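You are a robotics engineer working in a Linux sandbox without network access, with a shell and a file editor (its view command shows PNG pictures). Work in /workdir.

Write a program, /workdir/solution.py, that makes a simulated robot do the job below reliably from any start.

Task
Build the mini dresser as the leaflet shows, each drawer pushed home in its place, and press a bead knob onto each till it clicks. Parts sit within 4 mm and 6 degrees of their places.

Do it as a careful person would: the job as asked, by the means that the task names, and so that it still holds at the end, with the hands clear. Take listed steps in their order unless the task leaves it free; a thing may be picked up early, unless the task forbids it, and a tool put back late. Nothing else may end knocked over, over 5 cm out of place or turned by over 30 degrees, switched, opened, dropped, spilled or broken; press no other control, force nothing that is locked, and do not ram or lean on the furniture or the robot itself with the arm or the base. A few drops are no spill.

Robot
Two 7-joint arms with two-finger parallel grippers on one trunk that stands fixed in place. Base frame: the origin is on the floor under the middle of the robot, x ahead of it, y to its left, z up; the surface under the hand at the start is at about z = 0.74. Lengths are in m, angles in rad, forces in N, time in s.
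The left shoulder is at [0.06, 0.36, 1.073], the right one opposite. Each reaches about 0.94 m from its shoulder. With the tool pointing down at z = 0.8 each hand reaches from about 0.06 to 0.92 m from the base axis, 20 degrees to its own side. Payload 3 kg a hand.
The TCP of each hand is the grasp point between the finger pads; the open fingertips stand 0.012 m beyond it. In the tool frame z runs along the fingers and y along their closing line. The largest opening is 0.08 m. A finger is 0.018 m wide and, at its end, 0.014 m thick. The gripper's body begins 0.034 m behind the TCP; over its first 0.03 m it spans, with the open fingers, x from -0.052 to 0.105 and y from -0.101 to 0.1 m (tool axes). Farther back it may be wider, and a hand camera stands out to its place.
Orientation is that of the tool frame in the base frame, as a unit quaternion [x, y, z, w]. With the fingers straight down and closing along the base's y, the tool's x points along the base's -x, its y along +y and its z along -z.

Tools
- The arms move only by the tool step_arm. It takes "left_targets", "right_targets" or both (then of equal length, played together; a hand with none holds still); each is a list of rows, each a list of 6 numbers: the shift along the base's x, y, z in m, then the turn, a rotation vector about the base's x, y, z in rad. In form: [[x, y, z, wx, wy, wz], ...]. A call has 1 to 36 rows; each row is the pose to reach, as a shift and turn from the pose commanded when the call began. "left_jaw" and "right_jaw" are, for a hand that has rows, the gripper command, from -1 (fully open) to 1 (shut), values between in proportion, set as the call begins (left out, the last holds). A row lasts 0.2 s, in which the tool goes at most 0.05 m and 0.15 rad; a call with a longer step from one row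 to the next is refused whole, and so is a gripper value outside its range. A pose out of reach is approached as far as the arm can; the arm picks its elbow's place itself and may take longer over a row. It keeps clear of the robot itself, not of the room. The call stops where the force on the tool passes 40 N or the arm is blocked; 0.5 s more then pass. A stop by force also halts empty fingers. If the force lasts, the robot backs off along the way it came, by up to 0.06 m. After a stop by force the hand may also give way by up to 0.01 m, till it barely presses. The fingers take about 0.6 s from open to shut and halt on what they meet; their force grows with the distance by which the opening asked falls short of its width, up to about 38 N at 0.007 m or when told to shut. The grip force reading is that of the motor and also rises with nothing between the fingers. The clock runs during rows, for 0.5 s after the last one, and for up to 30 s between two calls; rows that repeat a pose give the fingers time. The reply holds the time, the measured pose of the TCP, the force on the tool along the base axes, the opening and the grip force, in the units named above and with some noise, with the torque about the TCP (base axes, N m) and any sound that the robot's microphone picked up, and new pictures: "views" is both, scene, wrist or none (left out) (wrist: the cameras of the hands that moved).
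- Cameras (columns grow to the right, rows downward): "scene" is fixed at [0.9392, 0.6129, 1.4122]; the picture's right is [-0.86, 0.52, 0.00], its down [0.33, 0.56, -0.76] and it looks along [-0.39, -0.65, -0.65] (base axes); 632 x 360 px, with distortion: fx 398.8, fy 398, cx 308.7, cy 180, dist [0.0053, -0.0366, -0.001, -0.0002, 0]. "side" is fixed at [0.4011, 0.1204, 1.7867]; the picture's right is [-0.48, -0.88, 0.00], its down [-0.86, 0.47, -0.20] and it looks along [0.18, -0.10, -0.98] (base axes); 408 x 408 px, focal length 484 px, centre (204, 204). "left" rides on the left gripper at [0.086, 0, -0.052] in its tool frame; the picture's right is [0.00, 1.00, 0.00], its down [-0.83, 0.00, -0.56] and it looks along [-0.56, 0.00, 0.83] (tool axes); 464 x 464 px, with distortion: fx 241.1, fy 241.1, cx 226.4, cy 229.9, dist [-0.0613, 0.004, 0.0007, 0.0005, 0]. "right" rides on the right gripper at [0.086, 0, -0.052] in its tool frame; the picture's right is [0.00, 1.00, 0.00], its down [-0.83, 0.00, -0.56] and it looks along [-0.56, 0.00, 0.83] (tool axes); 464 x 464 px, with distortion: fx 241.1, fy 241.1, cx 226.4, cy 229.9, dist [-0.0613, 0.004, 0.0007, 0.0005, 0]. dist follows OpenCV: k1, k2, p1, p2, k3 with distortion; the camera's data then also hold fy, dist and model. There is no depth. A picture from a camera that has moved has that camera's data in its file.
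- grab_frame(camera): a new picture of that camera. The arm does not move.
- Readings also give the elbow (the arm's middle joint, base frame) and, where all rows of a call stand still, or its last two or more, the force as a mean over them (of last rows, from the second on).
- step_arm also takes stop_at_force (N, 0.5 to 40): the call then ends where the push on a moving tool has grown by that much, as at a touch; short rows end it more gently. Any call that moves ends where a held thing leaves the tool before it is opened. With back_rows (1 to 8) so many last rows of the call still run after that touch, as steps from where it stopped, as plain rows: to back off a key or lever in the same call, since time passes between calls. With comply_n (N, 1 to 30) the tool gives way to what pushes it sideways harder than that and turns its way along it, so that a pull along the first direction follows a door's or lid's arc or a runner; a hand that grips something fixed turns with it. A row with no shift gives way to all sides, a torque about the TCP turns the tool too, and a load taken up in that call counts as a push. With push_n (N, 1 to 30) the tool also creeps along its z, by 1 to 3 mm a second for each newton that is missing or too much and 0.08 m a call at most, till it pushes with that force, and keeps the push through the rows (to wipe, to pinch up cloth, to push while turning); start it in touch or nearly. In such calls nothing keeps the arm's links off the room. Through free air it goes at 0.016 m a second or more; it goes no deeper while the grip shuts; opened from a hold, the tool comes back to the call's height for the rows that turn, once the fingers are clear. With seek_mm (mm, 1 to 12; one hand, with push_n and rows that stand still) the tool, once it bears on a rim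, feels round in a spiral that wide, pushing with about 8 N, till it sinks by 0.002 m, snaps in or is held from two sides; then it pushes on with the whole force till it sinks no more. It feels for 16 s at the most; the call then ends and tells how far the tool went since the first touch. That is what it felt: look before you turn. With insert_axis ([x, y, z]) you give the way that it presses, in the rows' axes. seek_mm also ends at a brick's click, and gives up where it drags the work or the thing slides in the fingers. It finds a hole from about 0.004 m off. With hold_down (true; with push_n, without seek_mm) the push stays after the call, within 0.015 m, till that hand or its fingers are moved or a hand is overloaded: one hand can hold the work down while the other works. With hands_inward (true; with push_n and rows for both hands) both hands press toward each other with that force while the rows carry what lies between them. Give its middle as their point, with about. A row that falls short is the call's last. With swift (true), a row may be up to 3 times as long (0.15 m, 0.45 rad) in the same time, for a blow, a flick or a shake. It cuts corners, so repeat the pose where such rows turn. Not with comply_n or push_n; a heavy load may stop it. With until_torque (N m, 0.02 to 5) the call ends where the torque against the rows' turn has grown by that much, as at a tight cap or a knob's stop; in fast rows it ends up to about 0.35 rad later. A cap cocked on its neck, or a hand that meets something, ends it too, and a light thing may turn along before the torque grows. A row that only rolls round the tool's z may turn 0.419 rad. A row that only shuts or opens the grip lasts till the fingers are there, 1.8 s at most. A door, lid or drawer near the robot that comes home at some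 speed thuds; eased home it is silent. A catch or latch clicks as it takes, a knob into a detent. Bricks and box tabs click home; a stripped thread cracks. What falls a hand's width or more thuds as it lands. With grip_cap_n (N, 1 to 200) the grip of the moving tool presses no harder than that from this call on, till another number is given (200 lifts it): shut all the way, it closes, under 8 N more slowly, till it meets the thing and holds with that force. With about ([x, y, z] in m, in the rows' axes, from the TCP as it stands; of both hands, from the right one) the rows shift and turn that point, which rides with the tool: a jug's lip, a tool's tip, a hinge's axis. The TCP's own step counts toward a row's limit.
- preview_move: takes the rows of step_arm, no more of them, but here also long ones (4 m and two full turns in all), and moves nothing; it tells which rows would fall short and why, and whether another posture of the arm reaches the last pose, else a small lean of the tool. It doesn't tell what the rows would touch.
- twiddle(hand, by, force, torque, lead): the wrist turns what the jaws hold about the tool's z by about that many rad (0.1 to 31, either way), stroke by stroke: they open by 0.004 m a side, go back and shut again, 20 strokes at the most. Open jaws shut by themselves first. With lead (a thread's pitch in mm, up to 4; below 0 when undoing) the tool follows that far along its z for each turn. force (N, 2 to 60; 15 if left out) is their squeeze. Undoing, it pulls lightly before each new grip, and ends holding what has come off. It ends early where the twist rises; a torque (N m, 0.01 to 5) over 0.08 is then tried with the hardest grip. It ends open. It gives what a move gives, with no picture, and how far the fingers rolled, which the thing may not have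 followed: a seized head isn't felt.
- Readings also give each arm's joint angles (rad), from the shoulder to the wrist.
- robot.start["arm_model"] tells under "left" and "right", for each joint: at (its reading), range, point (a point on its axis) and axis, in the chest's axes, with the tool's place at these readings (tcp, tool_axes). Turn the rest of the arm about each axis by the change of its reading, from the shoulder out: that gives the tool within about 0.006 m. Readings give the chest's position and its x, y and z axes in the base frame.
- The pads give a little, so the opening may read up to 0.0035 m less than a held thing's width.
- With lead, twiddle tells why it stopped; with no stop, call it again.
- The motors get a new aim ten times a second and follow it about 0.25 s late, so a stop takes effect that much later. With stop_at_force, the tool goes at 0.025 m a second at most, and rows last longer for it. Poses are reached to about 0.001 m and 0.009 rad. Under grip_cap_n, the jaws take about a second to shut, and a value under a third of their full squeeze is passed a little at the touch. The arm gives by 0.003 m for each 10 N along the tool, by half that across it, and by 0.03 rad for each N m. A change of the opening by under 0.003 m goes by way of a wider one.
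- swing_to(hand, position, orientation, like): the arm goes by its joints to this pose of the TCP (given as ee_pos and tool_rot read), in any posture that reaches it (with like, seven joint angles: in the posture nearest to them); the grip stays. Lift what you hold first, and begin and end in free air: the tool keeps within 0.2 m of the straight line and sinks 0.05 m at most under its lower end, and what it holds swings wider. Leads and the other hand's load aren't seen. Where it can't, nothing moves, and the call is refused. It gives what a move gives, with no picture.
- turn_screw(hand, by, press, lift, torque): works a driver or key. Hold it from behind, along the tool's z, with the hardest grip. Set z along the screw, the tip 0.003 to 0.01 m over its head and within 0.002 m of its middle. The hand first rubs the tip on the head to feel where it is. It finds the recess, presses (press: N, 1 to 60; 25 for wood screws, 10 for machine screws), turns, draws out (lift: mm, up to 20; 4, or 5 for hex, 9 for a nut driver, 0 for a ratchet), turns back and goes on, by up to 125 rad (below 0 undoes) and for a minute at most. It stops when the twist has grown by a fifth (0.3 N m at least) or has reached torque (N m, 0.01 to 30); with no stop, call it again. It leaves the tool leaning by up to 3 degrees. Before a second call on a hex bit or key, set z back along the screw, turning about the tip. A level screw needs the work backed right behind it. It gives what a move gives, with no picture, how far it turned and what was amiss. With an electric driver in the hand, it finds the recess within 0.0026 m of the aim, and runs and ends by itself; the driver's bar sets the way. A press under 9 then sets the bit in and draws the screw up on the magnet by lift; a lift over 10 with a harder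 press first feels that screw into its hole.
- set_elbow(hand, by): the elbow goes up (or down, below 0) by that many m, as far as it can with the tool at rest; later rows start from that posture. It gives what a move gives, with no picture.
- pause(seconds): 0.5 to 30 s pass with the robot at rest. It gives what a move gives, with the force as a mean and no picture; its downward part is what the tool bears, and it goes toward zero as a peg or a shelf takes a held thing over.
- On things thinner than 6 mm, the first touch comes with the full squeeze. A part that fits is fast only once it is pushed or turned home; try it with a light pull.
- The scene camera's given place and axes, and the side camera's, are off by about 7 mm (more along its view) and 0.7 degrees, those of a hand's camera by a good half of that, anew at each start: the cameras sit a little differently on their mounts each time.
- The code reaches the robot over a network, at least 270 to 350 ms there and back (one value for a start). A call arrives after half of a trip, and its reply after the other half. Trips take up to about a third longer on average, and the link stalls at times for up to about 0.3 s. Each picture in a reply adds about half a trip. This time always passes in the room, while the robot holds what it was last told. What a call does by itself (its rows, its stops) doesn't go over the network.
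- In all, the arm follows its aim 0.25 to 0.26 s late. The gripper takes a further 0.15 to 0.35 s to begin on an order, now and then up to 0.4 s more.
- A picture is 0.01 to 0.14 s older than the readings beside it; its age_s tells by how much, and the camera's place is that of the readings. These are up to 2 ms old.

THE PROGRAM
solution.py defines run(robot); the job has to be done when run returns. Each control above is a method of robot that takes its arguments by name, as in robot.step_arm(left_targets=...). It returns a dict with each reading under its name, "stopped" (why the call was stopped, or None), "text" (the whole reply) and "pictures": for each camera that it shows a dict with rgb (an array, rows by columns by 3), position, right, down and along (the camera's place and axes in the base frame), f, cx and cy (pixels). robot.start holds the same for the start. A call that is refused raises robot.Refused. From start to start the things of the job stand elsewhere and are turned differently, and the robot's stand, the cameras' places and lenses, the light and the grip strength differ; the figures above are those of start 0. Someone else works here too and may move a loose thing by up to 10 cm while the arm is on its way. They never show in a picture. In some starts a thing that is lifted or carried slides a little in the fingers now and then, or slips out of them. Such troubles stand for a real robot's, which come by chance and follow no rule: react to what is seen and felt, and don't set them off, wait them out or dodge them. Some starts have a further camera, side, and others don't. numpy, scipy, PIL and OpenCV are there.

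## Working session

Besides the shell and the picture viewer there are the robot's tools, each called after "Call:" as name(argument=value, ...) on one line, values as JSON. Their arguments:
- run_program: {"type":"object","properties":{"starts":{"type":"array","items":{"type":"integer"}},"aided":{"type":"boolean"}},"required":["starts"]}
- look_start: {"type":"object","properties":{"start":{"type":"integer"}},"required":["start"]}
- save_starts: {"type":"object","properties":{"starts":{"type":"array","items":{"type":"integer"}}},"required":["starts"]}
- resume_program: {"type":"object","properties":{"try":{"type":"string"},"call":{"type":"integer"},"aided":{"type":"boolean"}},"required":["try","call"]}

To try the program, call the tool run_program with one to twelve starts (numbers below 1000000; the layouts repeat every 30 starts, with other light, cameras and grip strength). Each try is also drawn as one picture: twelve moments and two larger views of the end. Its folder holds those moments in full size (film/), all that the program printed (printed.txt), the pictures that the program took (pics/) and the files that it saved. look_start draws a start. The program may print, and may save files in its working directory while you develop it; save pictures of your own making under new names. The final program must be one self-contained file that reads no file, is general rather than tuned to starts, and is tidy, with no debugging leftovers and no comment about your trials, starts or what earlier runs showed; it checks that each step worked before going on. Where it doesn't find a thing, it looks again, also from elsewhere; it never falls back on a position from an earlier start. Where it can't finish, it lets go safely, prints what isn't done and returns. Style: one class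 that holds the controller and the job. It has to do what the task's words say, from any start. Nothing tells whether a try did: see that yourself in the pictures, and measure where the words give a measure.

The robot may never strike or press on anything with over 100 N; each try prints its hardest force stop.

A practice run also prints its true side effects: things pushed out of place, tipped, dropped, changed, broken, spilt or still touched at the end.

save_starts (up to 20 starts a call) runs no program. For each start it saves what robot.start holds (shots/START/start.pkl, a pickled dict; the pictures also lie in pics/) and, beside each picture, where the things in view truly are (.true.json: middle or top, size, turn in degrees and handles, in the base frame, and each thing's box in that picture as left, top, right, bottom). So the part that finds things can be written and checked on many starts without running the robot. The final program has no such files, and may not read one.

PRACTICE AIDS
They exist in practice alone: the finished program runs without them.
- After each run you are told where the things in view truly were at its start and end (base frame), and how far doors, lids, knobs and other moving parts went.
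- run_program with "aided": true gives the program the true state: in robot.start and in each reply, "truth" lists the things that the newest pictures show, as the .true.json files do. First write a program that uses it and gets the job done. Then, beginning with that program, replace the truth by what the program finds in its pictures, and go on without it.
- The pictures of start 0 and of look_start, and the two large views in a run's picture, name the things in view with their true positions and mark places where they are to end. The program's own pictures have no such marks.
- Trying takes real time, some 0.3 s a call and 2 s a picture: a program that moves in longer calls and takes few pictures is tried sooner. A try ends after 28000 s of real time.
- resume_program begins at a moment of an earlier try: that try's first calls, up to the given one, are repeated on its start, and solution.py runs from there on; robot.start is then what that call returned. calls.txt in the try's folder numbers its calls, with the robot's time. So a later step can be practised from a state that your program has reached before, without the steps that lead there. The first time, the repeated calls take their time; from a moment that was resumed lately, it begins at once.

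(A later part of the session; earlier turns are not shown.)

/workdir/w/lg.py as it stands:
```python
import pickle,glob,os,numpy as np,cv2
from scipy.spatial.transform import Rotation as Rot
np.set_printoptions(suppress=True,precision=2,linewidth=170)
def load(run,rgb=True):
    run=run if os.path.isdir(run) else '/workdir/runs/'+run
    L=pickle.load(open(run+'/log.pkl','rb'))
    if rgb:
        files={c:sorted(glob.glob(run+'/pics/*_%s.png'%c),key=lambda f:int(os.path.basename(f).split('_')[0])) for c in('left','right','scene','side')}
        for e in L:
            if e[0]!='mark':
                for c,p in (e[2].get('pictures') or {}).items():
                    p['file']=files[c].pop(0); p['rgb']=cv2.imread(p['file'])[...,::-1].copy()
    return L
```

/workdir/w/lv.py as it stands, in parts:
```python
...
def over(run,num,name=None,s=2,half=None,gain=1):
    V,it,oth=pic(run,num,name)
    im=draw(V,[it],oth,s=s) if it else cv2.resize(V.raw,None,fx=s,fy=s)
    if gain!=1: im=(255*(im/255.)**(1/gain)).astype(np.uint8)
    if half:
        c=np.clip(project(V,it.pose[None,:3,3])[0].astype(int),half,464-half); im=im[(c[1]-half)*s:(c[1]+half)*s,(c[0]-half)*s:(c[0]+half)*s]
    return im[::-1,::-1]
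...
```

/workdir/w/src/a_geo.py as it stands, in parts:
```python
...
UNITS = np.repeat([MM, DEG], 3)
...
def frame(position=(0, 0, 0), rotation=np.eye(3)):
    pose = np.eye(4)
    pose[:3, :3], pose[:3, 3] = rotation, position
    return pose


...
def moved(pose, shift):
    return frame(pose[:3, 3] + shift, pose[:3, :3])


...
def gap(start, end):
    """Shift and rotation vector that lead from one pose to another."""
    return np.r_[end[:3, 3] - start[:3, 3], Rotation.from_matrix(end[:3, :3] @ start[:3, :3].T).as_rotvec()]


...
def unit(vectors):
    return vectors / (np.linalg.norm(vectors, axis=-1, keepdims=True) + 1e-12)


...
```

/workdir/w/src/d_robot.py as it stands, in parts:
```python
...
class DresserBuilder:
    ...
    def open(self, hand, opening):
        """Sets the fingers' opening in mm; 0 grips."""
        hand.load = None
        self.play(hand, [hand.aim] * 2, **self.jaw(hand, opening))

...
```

View /workdir/runs/016_start109/film.png

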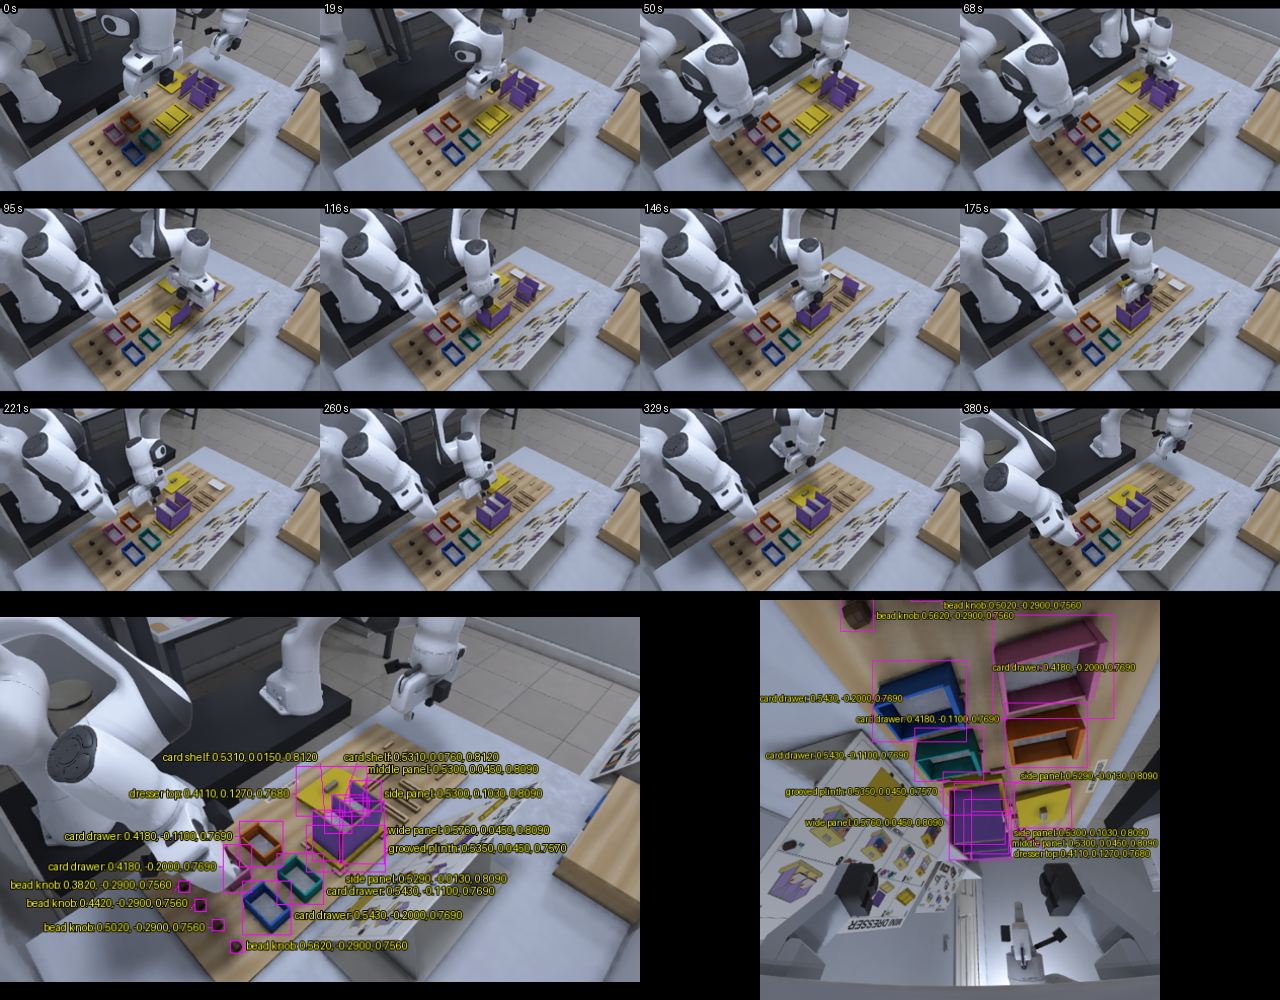

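```bash
cd /workdir/w; cat > aimv.py <<'EOF'
import sys
from vt import *
np.set_printoptions(suppress=True,precision=1,linewidth=200,formatter={'float':lambda x:'%.1f'%x})
run,a,b=sys.argv[1],int(sys.argv[2]),int(sys.argv[3])
L=load(run,False); n=-1; prev={}
for e in L:
    if e[0]!='mark':
        n+=1; last=e
        if a<=n<=b:
            if e[0]=='step_arm':
                h='left' if 'left_targets' in e[1] else 'right'; r=e[2]
                print('#%d'%n,h[0],'rows',len(e[1][h+'_targets']),'last',np.array(e[1][h+'_targets'][-1])/UNITS,{k:v for k,v in e[1].items() if 'targets' not in k},'pos',np.array(r[h+'_ee_pos'])*1e3,'F',np.array(r[h+'_wrist_force']),'w%.1f'%(r[h+'_gripper_width']*1e3),'t',r['time_s'],'q',np.round(r[h+'_joint angles'],2).tolist())
                if '-t' in sys.argv: print([l for l in r['text'].split('\n') if not l.startswith(('left_','right_','chest','time_s'))])
            else: print('#%d'%n,e[0],'pos',[np.array(e[2][h+'_ee_pos'])*1e3 for h in('left','right') if h+'_ee_pos' in e[2]])
    elif a<=n<=b and e[2][0]=='aim': print('     pose-aim',gap(e[2][2],e[2][3])/UNITS)
EOF
python aimv.py 016_start111 144 171 | cut -c1-250
```

```text
#144 grab_frame pos []
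#145 preview_move pos []
#146 l rows 7 last [-81.1 174.6 -0.2 2.4 22.0 -12.4] {'left_jaw': -0.7} pos [550.8 148.2 838.2] F [1.5 -0.1 -0.8] w67.7 t 262.8 q [0.43, 0.35, -0.02, 2.28, 0.01, 0.51, 0.18]
     pose-aim [-0.6 -1.9 0.6 -0.0 -0.1 -0.1]
#147 grab_frame pos []
#148 preview_move pos []
#149 l rows 1 last [0.1 1.1 -19.6 -0.1 -0.0 0.0] {} pos [551.6 149.4 818.7] F [0.1 0.4 0.2] w67.7 t 264.9 q [0.42, 0.4, -0.02, 2.27, 0.01, 0.47, 0.18]
     pose-aim [-0.0 -1.3 0.5 0.1 0.0 -0.0]
#150 l rows 10 last [0.0 0.3 -45.1 -0.0 -0.0 0.0] {'stop_at_force': 4} pos [551.7 150.3 773.4] F [-0.5 0.2 -0.2] w67.7 t 268.1 q [0.42, 0.52, -0.01, 2.25, 0.02, 0.38, 0.17]
     pose-aim [0.1 -0.6 0.2 0.1 0.0 -0.0]
#151 l rows 2 last [0.0 0.0 0.0 0.0 0.0 0.0] {'left_jaw': 1.0} pos [551.6 150.3 773.5] F [0.6 -0.1 -0.4] w43.5 t 270.2 q [0.42, 0.52, -0.01, 2.25, 0.02, 0.38, 0.17]
     pose-aim [-0.0 -0.6 0.3 -0.0 0.0 -0.1]
#152 l rows 4 last [0.0 0.0 30.0 -0.0 -0.0 0.0] {} pos [551.9 150.5 802.5] F [0.2 0.3 -0.1] w0.1 t 272.9 q [0.42, 0.44, -0.01, 2.26, 0.01, 0.43, 0.17]
     pose-aim [0.0 0.0 0.0 0.0 0.0 0.0]
#153 pause pos [array([551.9, 150.5, 802.5]), array([575.3, -281.3, 973.9])]
#154 l rows 6 last [-30.8 -0.0 150.7 1.2 10.1 12.6] {'left_jaw': -1.0} pos [523.6 150.8 954.5] F [0.7 0.2 -0.8] w79.9 t 276.8 q [0.41, 0.12, -0.01, 2.21, 0.09, 0.97, 0.35]
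     pose-aim [2.0 0.2 1.0 -0.1 -0.1 -0.2]
#155 grab_frame pos []
#156 preview_move pos []
#157 l rows 5 last [29.7 -0.9 -115.1 -1.1 -9.9 -12.6] {'left_jaw': -0.7} pos [548.5 150.2 838.0] F [0.5 0.1 0.5] w68.0 t 281.5 q [0.41, 0.35, -0.0, 2.28, 0.0, 0.51, 0.18]
     pose-aim [0.0 0.0 0.0 0.0 0.0 0.0]
#158 grab_frame pos []
#159 preview_move pos []
#160 l rows 1 last [4.0 -0.6 -19.2 -0.2 -0.3 0.0] {} pos [553.8 149.3 820.5] F [-0.1 0.3 0.4] w68.0 t 283.7 q [0.4, 0.4, -0.0, 2.27, 0.0, 0.46, 0.18]
     pose-aim [0.0 0.0 0.0 -0.0 0.0 0.0]
#161 l rows 11 last [-2.4 0.6 -47.5 0.0 0.4 -0.1] {'stop_at_force': 4} pos [553.3 149.2 771.4] F [-0.3 -0.2 1.3] w68.0 t 287.1 q [0.4, 0.53, 0.0, 2.24, -0.0, 0.38, 0.18]
     pose-aim [2.0 -0.7 -0.1 0.2 0.7 0.0]
#162 l rows 1 last [0.1 -0.0 1.5 0.0 0.4 -0.1] {'stop_at_force': 4} pos [553.0 148.9 773.6] F [0.0 -0.4 0.5] w68.0 t 288.2 q [0.4, 0.52, 0.01, 2.23, 0.01, 0.4, 0.18]
     pose-aim [1.6 -1.0 0.6 -0.0 0.8 0.1]
#163 l rows 2 last [0.0 0.0 0.0 0.0 0.0 0.0] {'left_jaw': -0.7} pos [552.8 148.7 773.7] F [-0.3 -0.4 -0.8] w68.0 t 289.5 q [0.4, 0.52, 0.0, 2.23, 0.0, 0.4, 0.18]
     pose-aim [1.4 -1.2 0.7 -0.0 0.5 0.1]
#164 l rows 3 last [0.0 0.0 60.0 0.0 0.0 -0.0] {} pos [551.6 149.1 832.7] F [-0.8 0.3 0.1] w68.0 t 291.0 q [0.4, 0.37, 0.01, 2.27, 0.0, 0.51, 0.18]
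     pose-aim [0.2 -0.7 -0.3 -0.0 0.4 0.1]
#165 preview_move pos []
#166 l rows 1 last [-0.0 0.2 5.1 0.0 -0.1 -0.0] {'left_jaw': -0.7} pos [551.6 149.2 838.4] F [-0.1 -0.5 0.0] w68.0 t 292.4 q [0.4, 0.36, 0.01, 2.27, 0.0, 0.52, 0.18]
     pose-aim [0.2 -0.6 0.3 -0.0 0.4 0.1]
#167 grab_frame pos []
#168 preview_move pos []
#169 l rows 1 last [-0.1 0.1 -19.8 -0.1 -0.1 -0.1] {} pos [552.4 148.9 818.7] F [0.3 -0.4 -0.3] w68.0 t 294.6 q [0.4, 0.41, 0.01, 2.26, 0.0, 0.48, 0.18]
     pose-aim [0.8 -0.8 0.5 -0.1 0.3 0.1]
#170 l rows 10 last [-0.2 0.2 -45.1 0.0 -0.1 -0.0] {'stop_at_force': 4} pos [552.4 149.9 774.6] F [0.2 0.4 0.4] w68.0 t 297.6 q [0.39, 0.52, 0.01, 2.24, 0.0, 0.39, 0.18]
     pose-aim [0.8 0.0 1.2 -0.1 0.3 0.1]
#171 l rows 2 last [0.0 0.0 0.0 0.0 0.0 0.0] {'left_jaw': 1.0} pos [552.4 150.3 774.7] F [-0.1 0.6 0.5] w43.5 t 299.8 q [0.39, 0.52, 0.01, 2.24, 0.0, 0.39, 0.18]
     pose-aim [0.8 0.4 1.3 0.1 0.4 0.0]
```

```bash
cd /workdir/w; python lv.py 016_start92 'teal drawer|blue drawer|orange knob|blue knob' | cut -c1-300
```

```text
#251 step teal drawer 0
   setback teal drawer the fingers did not close on the teal drawer
#261 step teal drawer 1
   slid teal drawer [0.4 -0.4 0.2 0.2 1.6 -0.2]
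   fit middle panel 0.18 v[77] seat [-0.1 -0.6 0.9 0.2 -0.3 -0.1] err [-1.1 -0.6 -0.9]
   fit right panel 0.20 v[77] seat [0.1 -0.4 -0.0 0.2 0.0 -0.0] err [-0.4 -0.8 -1.8]
   sway teal drawer [0.2 -0.3]
   enter teal drawer [-21.9 0.0 2.1 -0.0 0.1 -0.1] [0.0 -0.9 0.6]
   home teal drawer 0 [0.2 -0.6 0.0] [-1.1 0.0 0.5] 3.20
#335 step blue drawer 0
   setback blue drawer the fingers did not close on the blue drawer
#345 step blue drawer 1
   fit plinth 0.32 v[86] seat [0.0 0.0 0.0 0.0 0.0 0.0] err [6.4 29.4 -31.7]
   slid blue drawer [0.2 -0.4 0.7 -0.1 -0.2 -0.1]
   sway blue drawer [-0.5 -0.4]
   enter blue drawer [-22.4 0.4 1.7 -0.0 -0.0 -0.1] [-0.3 -0.3 -0.8]
   home blue drawer 0 [0.4 -0.2 1.5] [0.5 -0.2 0.3] 3.40
#452 step orange knob 0
   hole orange knob 0.83 0.59
   fit orange knob 0.31 v[98] seat [-73.5 -2.2 0.6 0.1 -0.4 0.2] err [2.5 -0.8 3.8]
   slid orange knob [0.6 -0.2 -0.1 0.0 -0.4 -0.0]
   peg orange knob [-3.8 -0.4 -0.2 0.1 -0.3 0.1] [0.0 0.0] [-0.1 -0.7 -0.3] False
   press orange knob [-2.9 -0.4 -0.1 0.1 -0.3 0.1] [-1.7 -0.8 0.5] False
   press orange knob [-2.8 -0.3 -0.1 0.1 -0.3 0.1] [-1.5 0.7 1.4] False
   press orange knob [-2.2 -0.5 -0.0 0.1 -0.3 0.1] [-1.9 -0.2 0.3] False
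   press orange knob [-2.0 0.4 0.1 0.1 -0.3 0.1] [-3.0 -1.0 0.6] False
   press orange knob [-1.9 0.7 -0.1 0.1 -0.3 0.1] [-3.6 0.3 0.4] False
   press orange knob [-1.1 0.2 0.1 0.1 -0.3 0.1] [-4.1 0.3 1.5] False
   press orange knob [-0.5 -0.2 0.6 0.1 -0.3 0.1] [-4.7 1.0 0.7] False
   press orange knob [-0.2 0.1 0.2 0.1 -0.3 -0.0] [-5.7 0.3 1.9] False
   setback orange knob the orange knob has not clicked
#488 step orange knob 1
   fit orange knob 0.01 v[99] seat [3.8 0.5 0.0 -0.0 -0.0 -0.1] err [-43.2 0.9 -1.7]
   setback orange knob the orange knob is not on its peg
#495 step orange knob 2
   spot orange knob 0.60 v[100] seat [-61.0 9.7 -79.9 0.0 0.0 49.4] err [-0.0 -1.0 -1.6]
   setback orange knob the orange knob lies where it cannot be gripped
#498 step orange knob 3
   setback orange knob the orange knob lies where it cannot be gripped
#498 step blue knob 0
   hole blue knob 0.99 -0.56
  #504 886s r r10 [-152.7 -333.4 -2.2 -0.0 -13.9 -0.1] F [1.1 0.7 0.9] w40.3 stopped in row 10 (right hand): the force on the tool passed its limit at 40 N (the readings are from after the stop) q [0.31, 0.28, -0.08, 2.74, 0.21, 0.37, 0.04]
   setback blue knob the right arm was stopped
#504 step blue knob 1
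   hole blue knob 0.99 -0.55
   slid blue knob [-0.2 -0.2 -0.1 -0.0 0.0 -0.0]
   peg blue knob [-2.8 -0.6 -0.9 0.1 0.0 -0.1] [0.0 0.0] [1.4 -0.1 -0.9] False
   press blue knob [-2.0 -0.8 -0.6 0.1 0.0 -0.1] [0.1 -0.5 -0.9] False
   press blue knob [-2.1 -0.8 -0.6 0.1 0.0 -0.1] [-0.1 -1.0 -0.7] False
   press blue knob [-0.7 -0.7 -0.6 0.1 0.0 -0.1] [-0.1 -0.5 -1.1] False
   press blue knob [-0.7 -0.7 -0.5 0.1 0.0 -0.1] [0.4 -0.5 -0.6] False
   press blue knob [0.5 -0.4 -0.5 0.1 0.0 -0.1] [-0.8 -0.2 0.5] False
  #536 938s l r2 [-57.9 -30.6 78.9 -180.0 39.9 0.1] F [-1.4 0.9 0.0] w16.2 heard: snap 
   press blue knob [1.6 -0.6 -0.3 0.1 0.1 -0.1] [-1.4 0.9 0.0] True
```

```bash
cd /workdir/w; python aimv.py 016_start92 251 262 | cut -c1-250; python aimv.py 016_start92 335 346 | cut -c1-250;  python aimv.py 016_start92 498 512 -t | cut -c1-350
```

```text
#251 grab_frame pos []
#252 l rows 11 last [110.2 260.6 103.4 0.0 0.0 21.7] {} pos [494.9 335.4 895.6] F [0.8 -0.3 -0.2] w14.4 t 445.4 q [0.78, -0.03, -0.78, 2.65, -2.07, 0.3, -0.77]
     pose-aim [-0.1 -0.3 1.0 0.1 0.4 0.1]
#253 preview_move pos []
#254 r rows 20 last [14.2 145.1 -105.8 -11.0 10.9 89.7] {'right_jaw': 0.35} pos [506.0 -108.1 849.8] F [0.1 0.6 -0.3] w26.3 t 450.7 q [0.3, 0.34, 0.26, 2.24, -0.45, 0.75, -0.67]
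     pose-aim [-1.7 0.8 1.0 -0.2 -0.1 0.1]
#255 grab_frame pos []
#256 preview_move pos []
#257 r rows 1 last [-0.8 -0.2 -19.3 0.1 0.4 -0.0] {} pos [506.9 -108.3 831.6] F [-0.8 0.1 0.0] w26.3 t 452.9 q [0.3, 0.38, 0.25, 2.24, -0.46, 0.72, -0.66]
     pose-aim [-0.5 0.6 1.8 0.0 -0.2 0.0]
#258 r rows 10 last [0.1 -0.2 -45.4 -0.0 0.0 -0.0] {'stop_at_force': 4} pos [505.5 -108.7 783.9] F [-1.3 -0.5 -0.1] w26.3 t 455.9 q [0.33, 0.49, 0.21, 2.21, -0.53, 0.64, -0.6]
     pose-aim [-1.6 0.3 -0.4 0.0 -0.2 0.0]
#259 r rows 1 last [0.4 -0.1 0.1 -0.0 0.0 -0.0] {'stop_at_force': 4} pos [505.6 -108.7 784.1] F [0.4 0.0 -0.4] w26.3 t 457.0 q [0.33, 0.49, 0.21, 2.21, -0.53, 0.64, -0.6]
     pose-aim [-2.0 0.4 -0.3 0.0 -0.2 0.0]
#260 r rows 2 last [0.0 0.0 0.0 0.0 0.0 0.0] {'right_jaw': 0.35} pos [505.6 -108.7 784.0] F [-0.2 -0.5 0.7] w26.3 t 458.3 q [0.33, 0.49, 0.21, 2.21, -0.53, 0.64, -0.6]
     pose-aim [-2.0 0.4 -0.4 0.0 -0.2 0.0]
#261 r rows 3 last [0.0 0.0 60.0 0.0 0.0 0.0] {} pos [506.7 -109.2 843.9] F [-0.2 -0.1 0.0] w26.3 t 459.8 q [0.29, 0.35, 0.26, 2.24, -0.45, 0.75, -0.68]
     pose-aim [-0.7 -0.1 -0.4 -0.2 0.0 -0.0]
#262 preview_move pos []
#335 grab_frame pos []
#336 l rows 10 last [110.3 259.4 64.1 -0.0 -0.1 22.0] {} pos [495.4 336.2 896.0] F [-0.7 0.5 0.2] w14.7 t 594.6 q [0.71, -0.03, -0.71, 2.65, -2.09, 0.3, -0.74]
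     pose-aim [-0.7 0.6 1.4 -0.1 0.1 0.1]
#337 preview_move pos []
#338 r rows 5 last [48.3 54.5 -119.2 -0.0 14.0 -0.0] {'right_jaw': -0.8999999999999999} pos [546.3 -201.1 834.6] F [0.3 -0.3 -0.2] w75.8 t 596.9 q [0.21, 0.39, 0.09, 2.18, 0.05, 0.81, 0.26]
     pose-aim [0.0 0.0 0.0 0.0 0.0 -0.0]
#339 grab_frame pos []
#340 preview_move pos []
#341 r rows 1 last [-3.4 1.6 -18.2 0.1 1.1 -0.2] {} pos [541.5 -199.6 817.8] F [0.6 0.8 0.7] w75.8 t 599.1 q [0.21, 0.43, 0.09, 2.18, 0.06, 0.79, 0.26]
     pose-aim [-1.6 -0.2 1.1 0.1 -0.1 -0.2]
#342 r rows 10 last [0.4 0.0 -45.3 -0.0 0.0 0.1] {'stop_at_force': 4} pos [540.2 -197.6 772.3] F [0.0 -0.2 0.1] w75.8 t 602.3 q [0.21, 0.53, 0.09, 2.16, 0.05, 0.7, 0.26]
     pose-aim [0.0 0.0 0.0 0.0 0.0 0.0]
#343 r rows 1 last [3.3 -1.8 -0.8 -0.2 0.1 0.3] {'stop_at_force': 4} pos [544.8 -200.3 770.1] F [-0.3 -0.3 0.5] w75.8 t 603.3 q [0.21, 0.55, 0.09, 2.14, 0.05, 0.71, 0.24]
     pose-aim [1.1 -0.7 -1.1 0.1 -0.1 0.2]
#344 r rows 2 last [0.0 0.0 0.0 0.0 0.0 0.0] {'right_jaw': -0.8999999999999999} pos [544.5 -200.1 770.1] F [0.0 -0.2 -0.3] w75.8 t 604.5 q [0.21, 0.55, 0.09, 2.14, 0.05, 0.71, 0.25]
     pose-aim [0.8 -0.5 -1.1 0.1 -0.1 0.2]
#345 r rows 2 last [0.0 0.0 60.0 -0.0 -0.0 -0.0] {} pos [544.7 -199.6 830.5] F [0.2 -0.1 -1.3] w75.8 t 605.8 q [0.2, 0.4, 0.1, 2.17, 0.06, 0.82, 0.25]
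     pose-aim [0.8 -0.0 -0.5 0.1 -0.1 0.1]
#346 preview_move pos []
#498 grab_frame pos []
#499 preview_move pos []
#500 r rows 14 last [-97.4 -366.3 -171.5 0.0 4.0 0.7] {'right_jaw': 0.0} pos [355.3 -290.9 833.8] F [0.0 -1.1 0.2] w40.3 t 880.6 q [0.29, -0.05, -0.08, 2.87, 0.08, 0.57, 0.13]
["right joints allow a turn about the tool's z of: [1.92, -3.665]"]
     pose-aim [-0.1 -0.4 0.1 -0.1 0.0 -0.1]
#501 grab_frame pos []
#502 preview_move pos []
#503 r rows 2 last [29.5 0.3 -27.3 0.0 -0.0 -0.7] {} pos [385.0 -290.8 804.9] F [-1.2 0.0 1.0] w40.3 t 883.0 q [0.28, 0.12, -0.08, 2.77, 0.12, 0.5, 0.1]
["right joints allow a turn about the tool's z of: [2.094, -3.84]"]
     pose-aim [0.4 -0.9 -1.3 -0.2 0.0 0.1]
#504 r rows 10 last [-0.1 0.2 -44.7 0.0 -0.0 -0.0] {'stop_at_force': 4} pos [384.3 -288.5 762.0] F [1.1 0.7 0.9] w40.3 t 886.4 q [0.31, 0.28, -0.08, 2.74, 0.21, 0.37, 0.04]
["right joints allow a turn about the tool's z of: [2.618, -4.538]", 'stops so far: 1, the hardest at 40 N', 'stopped in row 10 (right hand): the force on the tool passed its limit at 40 N (the readings are from after the stop); the commanded pose is now the measured one']
     pose-aim [0.0 0.0 0.0 0.0 0.0 0.0]
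#505 preview_move pos []
#506 r rows 3 last [-28.9 -1.2 71.8 0.1 0.1 -0.1] {'right_jaw': 0.0} pos [355.8 -291.6 835.8] F [-0.1 -0.2 0.2] w40.3 t 888.2 q [0.34, -0.06, -0.12, 2.87, 0.07, 0.57, 0.15]
["right joints allow a turn about the tool's z of: [1.92, -3.84]", 'stops so far: 1, the hardest at 40 N']
     pose-aim [0.3 -1.5 1.6 -0.2 -0.3 0.1]
#507 grab_frame pos []
#508 preview_move pos []
#509 r rows 2 last [28.8 0.4 -27.7 0.0 0.1 0.1] {} pos [384.7 -290.6 805.9] F [-0.5 0.3 -0.3] w40.3 t 890.6 q [0.33, 0.11, -0.12, 2.77, 0.13, 0.5, 0.09]
["right joints allow a turn about the tool's z of: [2.094, -3.84]", 'stops so far: 1, the hardest at 40 N']
     pose-aim [0.4 -0.5 -0.7 -0.2 -0.1 0.0]
#510 r rows 10 last [-0.1 0.1 -44.8 0.0 0.0 -0.0] {'stop_at_force': 4} pos [383.4 -288.8 762.0] F [0.2 0.0 0.0] w40.3 t 894.0 q [0.31, 0.28, -0.07, 2.74, 0.21, 0.37, 0.03]
["right joints allow a turn about the tool's z of: [2.618, -4.538]", 'stops so far: 1, the hardest at 40 N', "stopped in row 10 (right hand): the force on the tool changed by as much as was asked; the commanded pose now lies on the row's line, as far along as the tool got"]
     pose-aim [-0.8 1.1 0.0 -0.1 -0.2 0.0]
#511 r rows 2 last [0.0 0.0 0.0 0.0 0.0 0.0] {'right_jaw': 1.0} pos [383.5 -288.8 762.0] F [-0.2 -0.7 -0.8] w16.2 t 895.6 q [0.31, 0.28, -0.07, 2.74, 0.21, 0.37, 0.03]
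["right joints allow a turn about the tool's z of: [2.618, -4.538]", 'stops so far: 1, the hardest at 40 N']
     pose-aim [-0.7 1.1 0.0 -0.1 -0.2 0.0]
#512 r rows 2 last [0.0 0.0 14.0 -0.0 0.0 -0.0] {} pos [382.8 -289.9 775.3] F [0.7 0.3 -0.1] w16.3 t 896.8 q [0.32, 0.22, -0.09, 2.76, 0.18, 0.4, 0.05]
["right joints allow a turn about the tool's z of: [2.618, -4.538]", 'stops so far: 1, the hardest at 40 N']
     pose-aim [-1.1 0.0 -0.6 -0.0 -0.2 0.1]
```

```bash
cd /workdir/w; python lv.py 016_start92 'orange knob' -a -f | cut -c1-220 | head -60; python - <<'EOF'
from lv import *
ims=[over('016_start92',n,'orange knob',s=5,half=45,gain=1.6) for n in (96,97,98)]
cv2.imwrite('a.png',np.hstack(ims)[...,::-1])
EOF
```

```text
#452 step orange knob 0
  #453 797s l r12 [-41.6 290.9 130.0 -152.4 36.4 17.3] F [-0.1 -0.5 -0.5] w21.2  
  #455 800s r r6 [-126.0 -334.7 70.2 -2.0 -13.9 0.5] F [0.3 -0.2 1.6] w40.2  
   fit orange knob 0.68 v[96] at [-91.3 -335.2 -9.8 0.0 0.0 179.4] err [3.4 -0.2 -1.6]
   hole orange knob 0.83 0.59
   fit orange knob 0.72 v[96] at [-94.0 -335.1 -9.8 0.0 0.0 -0.5] err [0.5 -0.1 -1.6]
  #458 802s r r2 [-92.3 -333.6 42.0 -1.0 -14.0 0.3] F [-0.2 -1.3 1.0] w40.2  
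  #459 805s r r10 [-91.4 -334.9 -2.0 -0.5 -13.9 0.2] F [0.3 -0.3 1.1] w40.2  
  #460 807s r r2 [-91.3 -334.6 -2.0 -0.4 -13.9 0.1] F [-1.1 0.6 3.0] w16.2  
  #461 808s r r2 [-91.0 -334.6 11.0 -0.5 -13.9 0.2] F [-0.4 0.4 -0.3] w16.2  
  #462 813s r r15 [-158.0 1.7 21.1 -0.1 -13.9 -0.1] F [-0.6 -0.2 -0.2] w16.2  
  #463 815s r r6 [-156.6 1.3 4.1 -0.1 -13.9 -0.1] F [-0.7 0.0 -0.5] w16.2  
  #464 816s r r2 [-156.6 1.2 4.2 -0.1 -13.9 -0.1] F [-0.1 -0.2 0.0] w40.3  
  #465 818s r r4 [-158.7 0.2 52.9 -0.1 -13.9 -0.1] F [0.2 -0.1 -1.7] w40.3  
  #466 822s r r12 [-39.0 -302.8 191.2 0.0 0.1 0.1] F [0.3 0.4 -0.7] w40.3  
  #468 825s l r11 [-168.4 2.0 70.4 -179.6 40.1 0.1] F [-0.3 0.6 0.6] w39.9  
   fit orange knob 0.57 v[97] seat [-105.6 -29.5 -73.7 -0.1 -0.1 0.6] err [1.5 -0.3 4.5]
  #471 827s l r1 [-166.3 1.7 51.5 -178.9 40.2 0.5] F [-1.0 0.3 -0.6] w39.9  
  #472 830s l r10 [-165.4 0.1 3.2 -178.9 40.1 0.5] F [-0.8 -0.3 -0.9] w39.9  
  #473 832s l r2 [-165.2 0.1 4.2 -179.1 40.1 0.3] F [0.4 1.2 0.5] w16.3  
  #474 834s l r2 [-165.7 0.5 15.0 -179.1 40.1 0.3] F [0.1 0.6 -0.3] w16.3  
  #475 835s l r3 [-133.6 28.7 78.8 -179.7 39.9 0.3] F [0.5 0.4 -0.8] w16.3  
   fit plinth 0.57 v[98] seat [0.0 0.0 0.0 0.0 0.0 0.0] err [7.1 -29.7 -31.7]
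   fit orange drawer 0.68 v[98] seat [0.5 -0.6 -0.5 0.1 -0.2 0.0] err [0.4 -0.0 -2.3]
   fit orange knob 0.31 v[98] seat [-73.5 -2.2 0.6 0.1 -0.4 0.2] err [2.5 -0.8 3.8]
   slid orange knob [0.6 -0.2 -0.1 0.0 -0.4 -0.0]
  #477 838s l r5 [-69.0 31.1 77.8 -179.9 39.9 0.1] F [-0.2 -0.2 0.0] w16.3  
  #478 841s l r12 [-63.9 30.3 78.0 -179.9 39.9 0.1] F [-0.1 -0.7 -0.3] w16.3 stopped in row 12 (left hand): TOUCH 
   peg orange knob [-3.8 -0.4 -0.2 0.1 -0.3 0.1] [0.0 0.0] [-0.1 -0.7 -0.3] False
  #479 843s l r2 [-63.0 30.3 78.1 -179.9 39.9 0.1] F [-1.7 -0.8 0.5] w16.3  
   press orange knob [-2.9 -0.4 -0.1 0.1 -0.3 0.1] [-1.7 -0.8 0.5] False
  #480 844s l r2 [-62.9 30.4 78.1 -179.9 39.9 0.1] F [-1.5 0.7 1.4] w16.3  
   press orange knob [-2.8 -0.3 -0.1 0.1 -0.3 0.1] [-1.5 0.7 1.4] False
  #481 845s l r2 [-62.3 30.2 78.2 -179.9 39.9 0.1] F [-1.9 -0.2 0.3] w16.3  
   press orange knob [-2.2 -0.5 -0.0 0.1 -0.3 0.1] [-1.9 -0.2 0.3] False
  #482 846s l r2 [-62.1 31.1 78.3 -179.9 39.9 0.1] F [-3.0 -1.0 0.6] w16.3  
   press orange knob [-2.0 0.4 0.1 0.1 -0.3 0.1] [-3.0 -1.0 0.6] False
  #483 848s l r2 [-62.0 31.4 78.1 -179.9 39.9 0.1] F [-3.6 0.3 0.4] w16.3  
   press orange knob [-1.9 0.7 -0.1 0.1 -0.3 0.1] [-3.6 0.3 0.4] False
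  #484 849s l r2 [-61.2 30.9 78.3 -179.9 39.9 0.1] F [-4.1 0.3 1.5] w16.3  
   press orange knob [-1.1 0.2 0.1 0.1 -0.3 0.1] [-4.1 0.3 1.5] False
  #485 850s l r2 [-60.6 30.5 78.8 -179.9 39.9 0.1] F [-4.7 1.0 0.7] w16.3  
   press orange knob [-0.5 -0.2 0.6 0.1 -0.3 0.1] [-4.7 1.0 0.7] False
  #486 852s l r2 [-60.3 30.8 78.4 -180.0 39.9 0.1] F [-5.7 0.3 1.9] w16.3  
   press orange knob [-0.2 0.1 0.2 0.1 -0.3 -0.0] [-5.7 0.3 1.9] False
  #487 855s l r2 [-61.8 31.3 78.1 -179.9 39.9 0.1] F [-0.6 -0.2 -0.6] w21.2  
  #488 856s l r3 [-88.9 29.9 77.7 -179.9 40.0 0.1] F [-0.2 0.7 0.6] w21.2  
   setback orange knob the orange knob has not clicked
#488 step orange knob 1
  #489 858s l r3 [-147.9 30.2 65.7 -179.8 40.0 0.2] F [0.4 -0.3 0.7] w21.2  
   fit plinth 0.72 v[99] seat [0.0 0.0 0.0 0.0 0.0 0.0] err [7.1 29.4 -31.7]
   fit orange knob 0.01 v[99] seat [3.8 0.5 0.0 -0.0 -0.0 -0.1] err [-43.2 0.9 -1.7]
  #491 860s l r3 [-84.0 31.9 77.3 -180.0 39.8 0.2] F [0.1 0.1 0.5] w21.2  
  #492 863s l r10 [-61.2 30.2 78.8 -180.0 39.9 0.2] F [-0.5 0.4 -0.6] w21.2  
  #493 865s l r2 [-61.7 30.1 79.9 -180.6 40.0 -0.3] F [-2.1 0.3 2.3] w0.2  
  #494 866s l r2 [-61.5 30.2 78.7 -180.6 40.0 -0.3] F [0.0 -1.0 1.1] w21.1  
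  #495 868s l r3 [-90.6 29.9 79.8 -180.6 40.0 -0.3] F [0.8 0.0 0.1] w21.1  
   setback orange knob the orange knob is not on its peg
#495 step orange knob 2
  #496 871s l r12 [-39.3 291.5 129.3 -152.2 36.6 17.2] F [0.9 0.6 0.2] w21.1  
```

View /workdir/w/a.png

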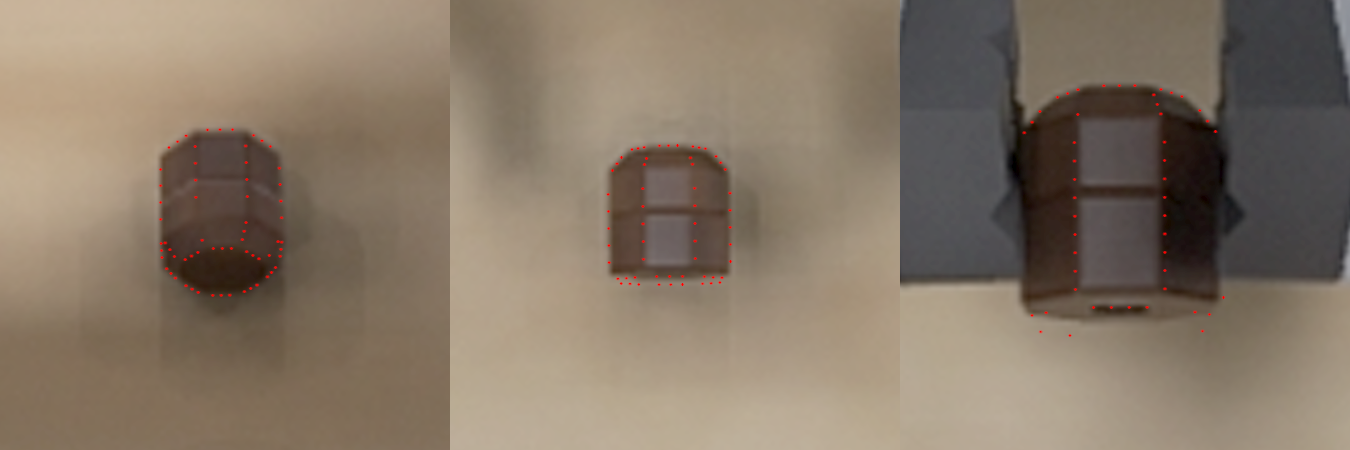

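```bash
cd /workdir/w; cat > t13.py <<'EOF'
import sys,pickle
from vt import *
np.set_printoptions(suppress=True,precision=2,linewidth=200)
rows=[]
for run in sorted(glob.glob('/workdir/runs/016_*')):
    run=os.path.basename(run); L=load(run,False); n=-1
    P=lambda r,h: frame(r[h+'_ee_pos'],Rot.from_quat(r[h+'_tool_rot']).as_matrix())
    C={h:P(L[0][2],h) for h in('left','right')}
    for e in L:
        if e[0]=='mark': continue
        n+=1
        if e[0]!='step_arm' or 'refused' in e[2]: continue
        h='left' if 'left_targets' in e[1] else 'right'; r=e[2]; T=np.array(e[1][h+'_targets']); M=P(r,h); t=r['text']
        new=frame(C[h][:3,3]+T[-1,:3],Rot.from_rotvec(T[-1,3:]).as_matrix()@C[h][:3,:3]); kind='free'
        if 'is now the measured one' in t: new=M; kind='reset'
        elif 'lies on the row' in t:
            line=unit(T[-1,:3]); new=moved(C[h],line*(line@gap(C[h],M)[:3])); kind='touch'
        elif r['stopped'] or 'out of reach' in t: kind='other'; print(run,n,t.split('\n')[-1][:200])
        C[h]=new
        step=np.linalg.norm(T[-1,:3]-(T[-2,:3] if len(T)>1 else 0))
        rows.append(dict(run=run,n=n,h=h,kind=kind,e=gap(new,M)/UNITS,T=T,len=np.linalg.norm(T[-1,:3])*1e3,step=step*1e3,F=np.array(r[h+'_wrist_force']),q=np.array(r[h+'_joint angles']),pos=M[:3,3],sf='stop_at_force' in e[1]))
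pickle.dump(rows,open('err.pkl','wb'))
for run in sorted({r['run'] for r in rows}):
    for h in('left','right'):
        R=[r for r in rows if r['run']==run and r['h']==h and r['kind']=='free' and np.linalg.norm(r['F'])<2.5]
        E=np.array([r['e'] for r in R]); k=len(E)//4
        print(run,h,len(E),'quarters mean',[np.round(E[i*k:(i+1)*k,:3].mean(0),1).tolist() for i in range(4)],'sd',E.std(0))
EOF
python t13.py
```

```text
016_start103 left 292 quarters mean [[0.2, -0.3, -0.2], [0.1, -0.3, 0.3], [-0.0, -0.2, 0.5], [0.3, 2.5, 0.9]] sd [0.86 1.46 1.28 0.37 0.18 0.2 ]
016_start103 right 128 quarters mean [[0.5, 0.5, -0.2], [0.4, 2.0, 1.5], [0.4, 2.0, -0.5], [-0.0, 1.9, -0.1]] sd [0.86 1.08 1.38 0.13 0.13 0.17]
016_start109 left 106 quarters mean [[-0.1, 0.0, 0.0], [-0.4, 0.0, -0.1], [-0.4, 0.3, 0.0], [-0.3, 0.3, -0.1]] sd [0.41 0.39 0.43 0.15 0.17 0.16]
016_start109 right 8 quarters mean [[-0.6, -0.3, -0.6], [0.5, -0.1, 0.0], [0.3, -0.3, 0.3], [-0.2, 0.1, 0.5]] sd [0.53 0.35 0.5  0.19 0.08 0.17]
016_start111 left 260 quarters mean [[-0.3, -0.2, 0.2], [-0.1, -0.3, 1.0], [-0.1, 0.3, 1.2], [0.9, 0.2, -1.1]] sd [0.97 1.04 1.29 0.18 0.3  0.28]
016_start111 right 93 quarters mean [[-0.8, -0.6, -1.0], [0.5, -1.6, -0.2], [0.8, -1.2, 0.8], [0.5, -1.4, 0.3]] sd [1.07 1.   1.35 0.2  0.19 0.28]
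016_start92 left 247 quarters mean [[0.1, -0.1, 0.2], [0.2, -0.3, 0.7], [-0.8, -0.3, 1.1], [-1.8, 0.1, 0.2]] sd [1.49 0.81 1.03 0.19 0.16 0.19]
016_start92 right 104 quarters mean [[-0.5, -1.2, -0.3], [-1.5, -0.2, -0.3], [-1.4, -0.2, 0.7], [-1.0, -0.6, 0.3]] sd [1.09 1.01 0.9  0.15 0.18 0.13]
016_start95 left 252 quarters mean [[0.3, -0.2, 0.0], [-0.0, -0.6, -0.0], [1.1, -0.4, 0.0], [-1.4, 0.3, 0.6]] sd [1.22 0.64 0.7  0.18 0.34 0.38]
016_start95 right 99 quarters mean [[0.1, -0.5, 0.6], [0.3, -0.8, 0.1], [0.9, -0.8, 0.1], [-0.5, -0.9, -0.5]] sd [0.78 0.58 0.75 0.15 0.25 0.15]
016_start98 left 243 quarters mean [[-0.1, 0.1, -0.0], [-0.3, 0.3, 0.8], [1.2, 0.8, 2.8], [-0.8, -0.4, 3.0]] sd [1.11 0.82 1.47 0.26 0.26 0.34]
016_start98 right 99 quarters mean [[-0.4, -0.6, 0.1], [-0.3, -0.6, 0.3], [-0.1, -1.1, -0.4], [-0.1, -1.1, 0.0]] sd [0.58 0.62 0.71 0.29 0.17 0.2 ]
```

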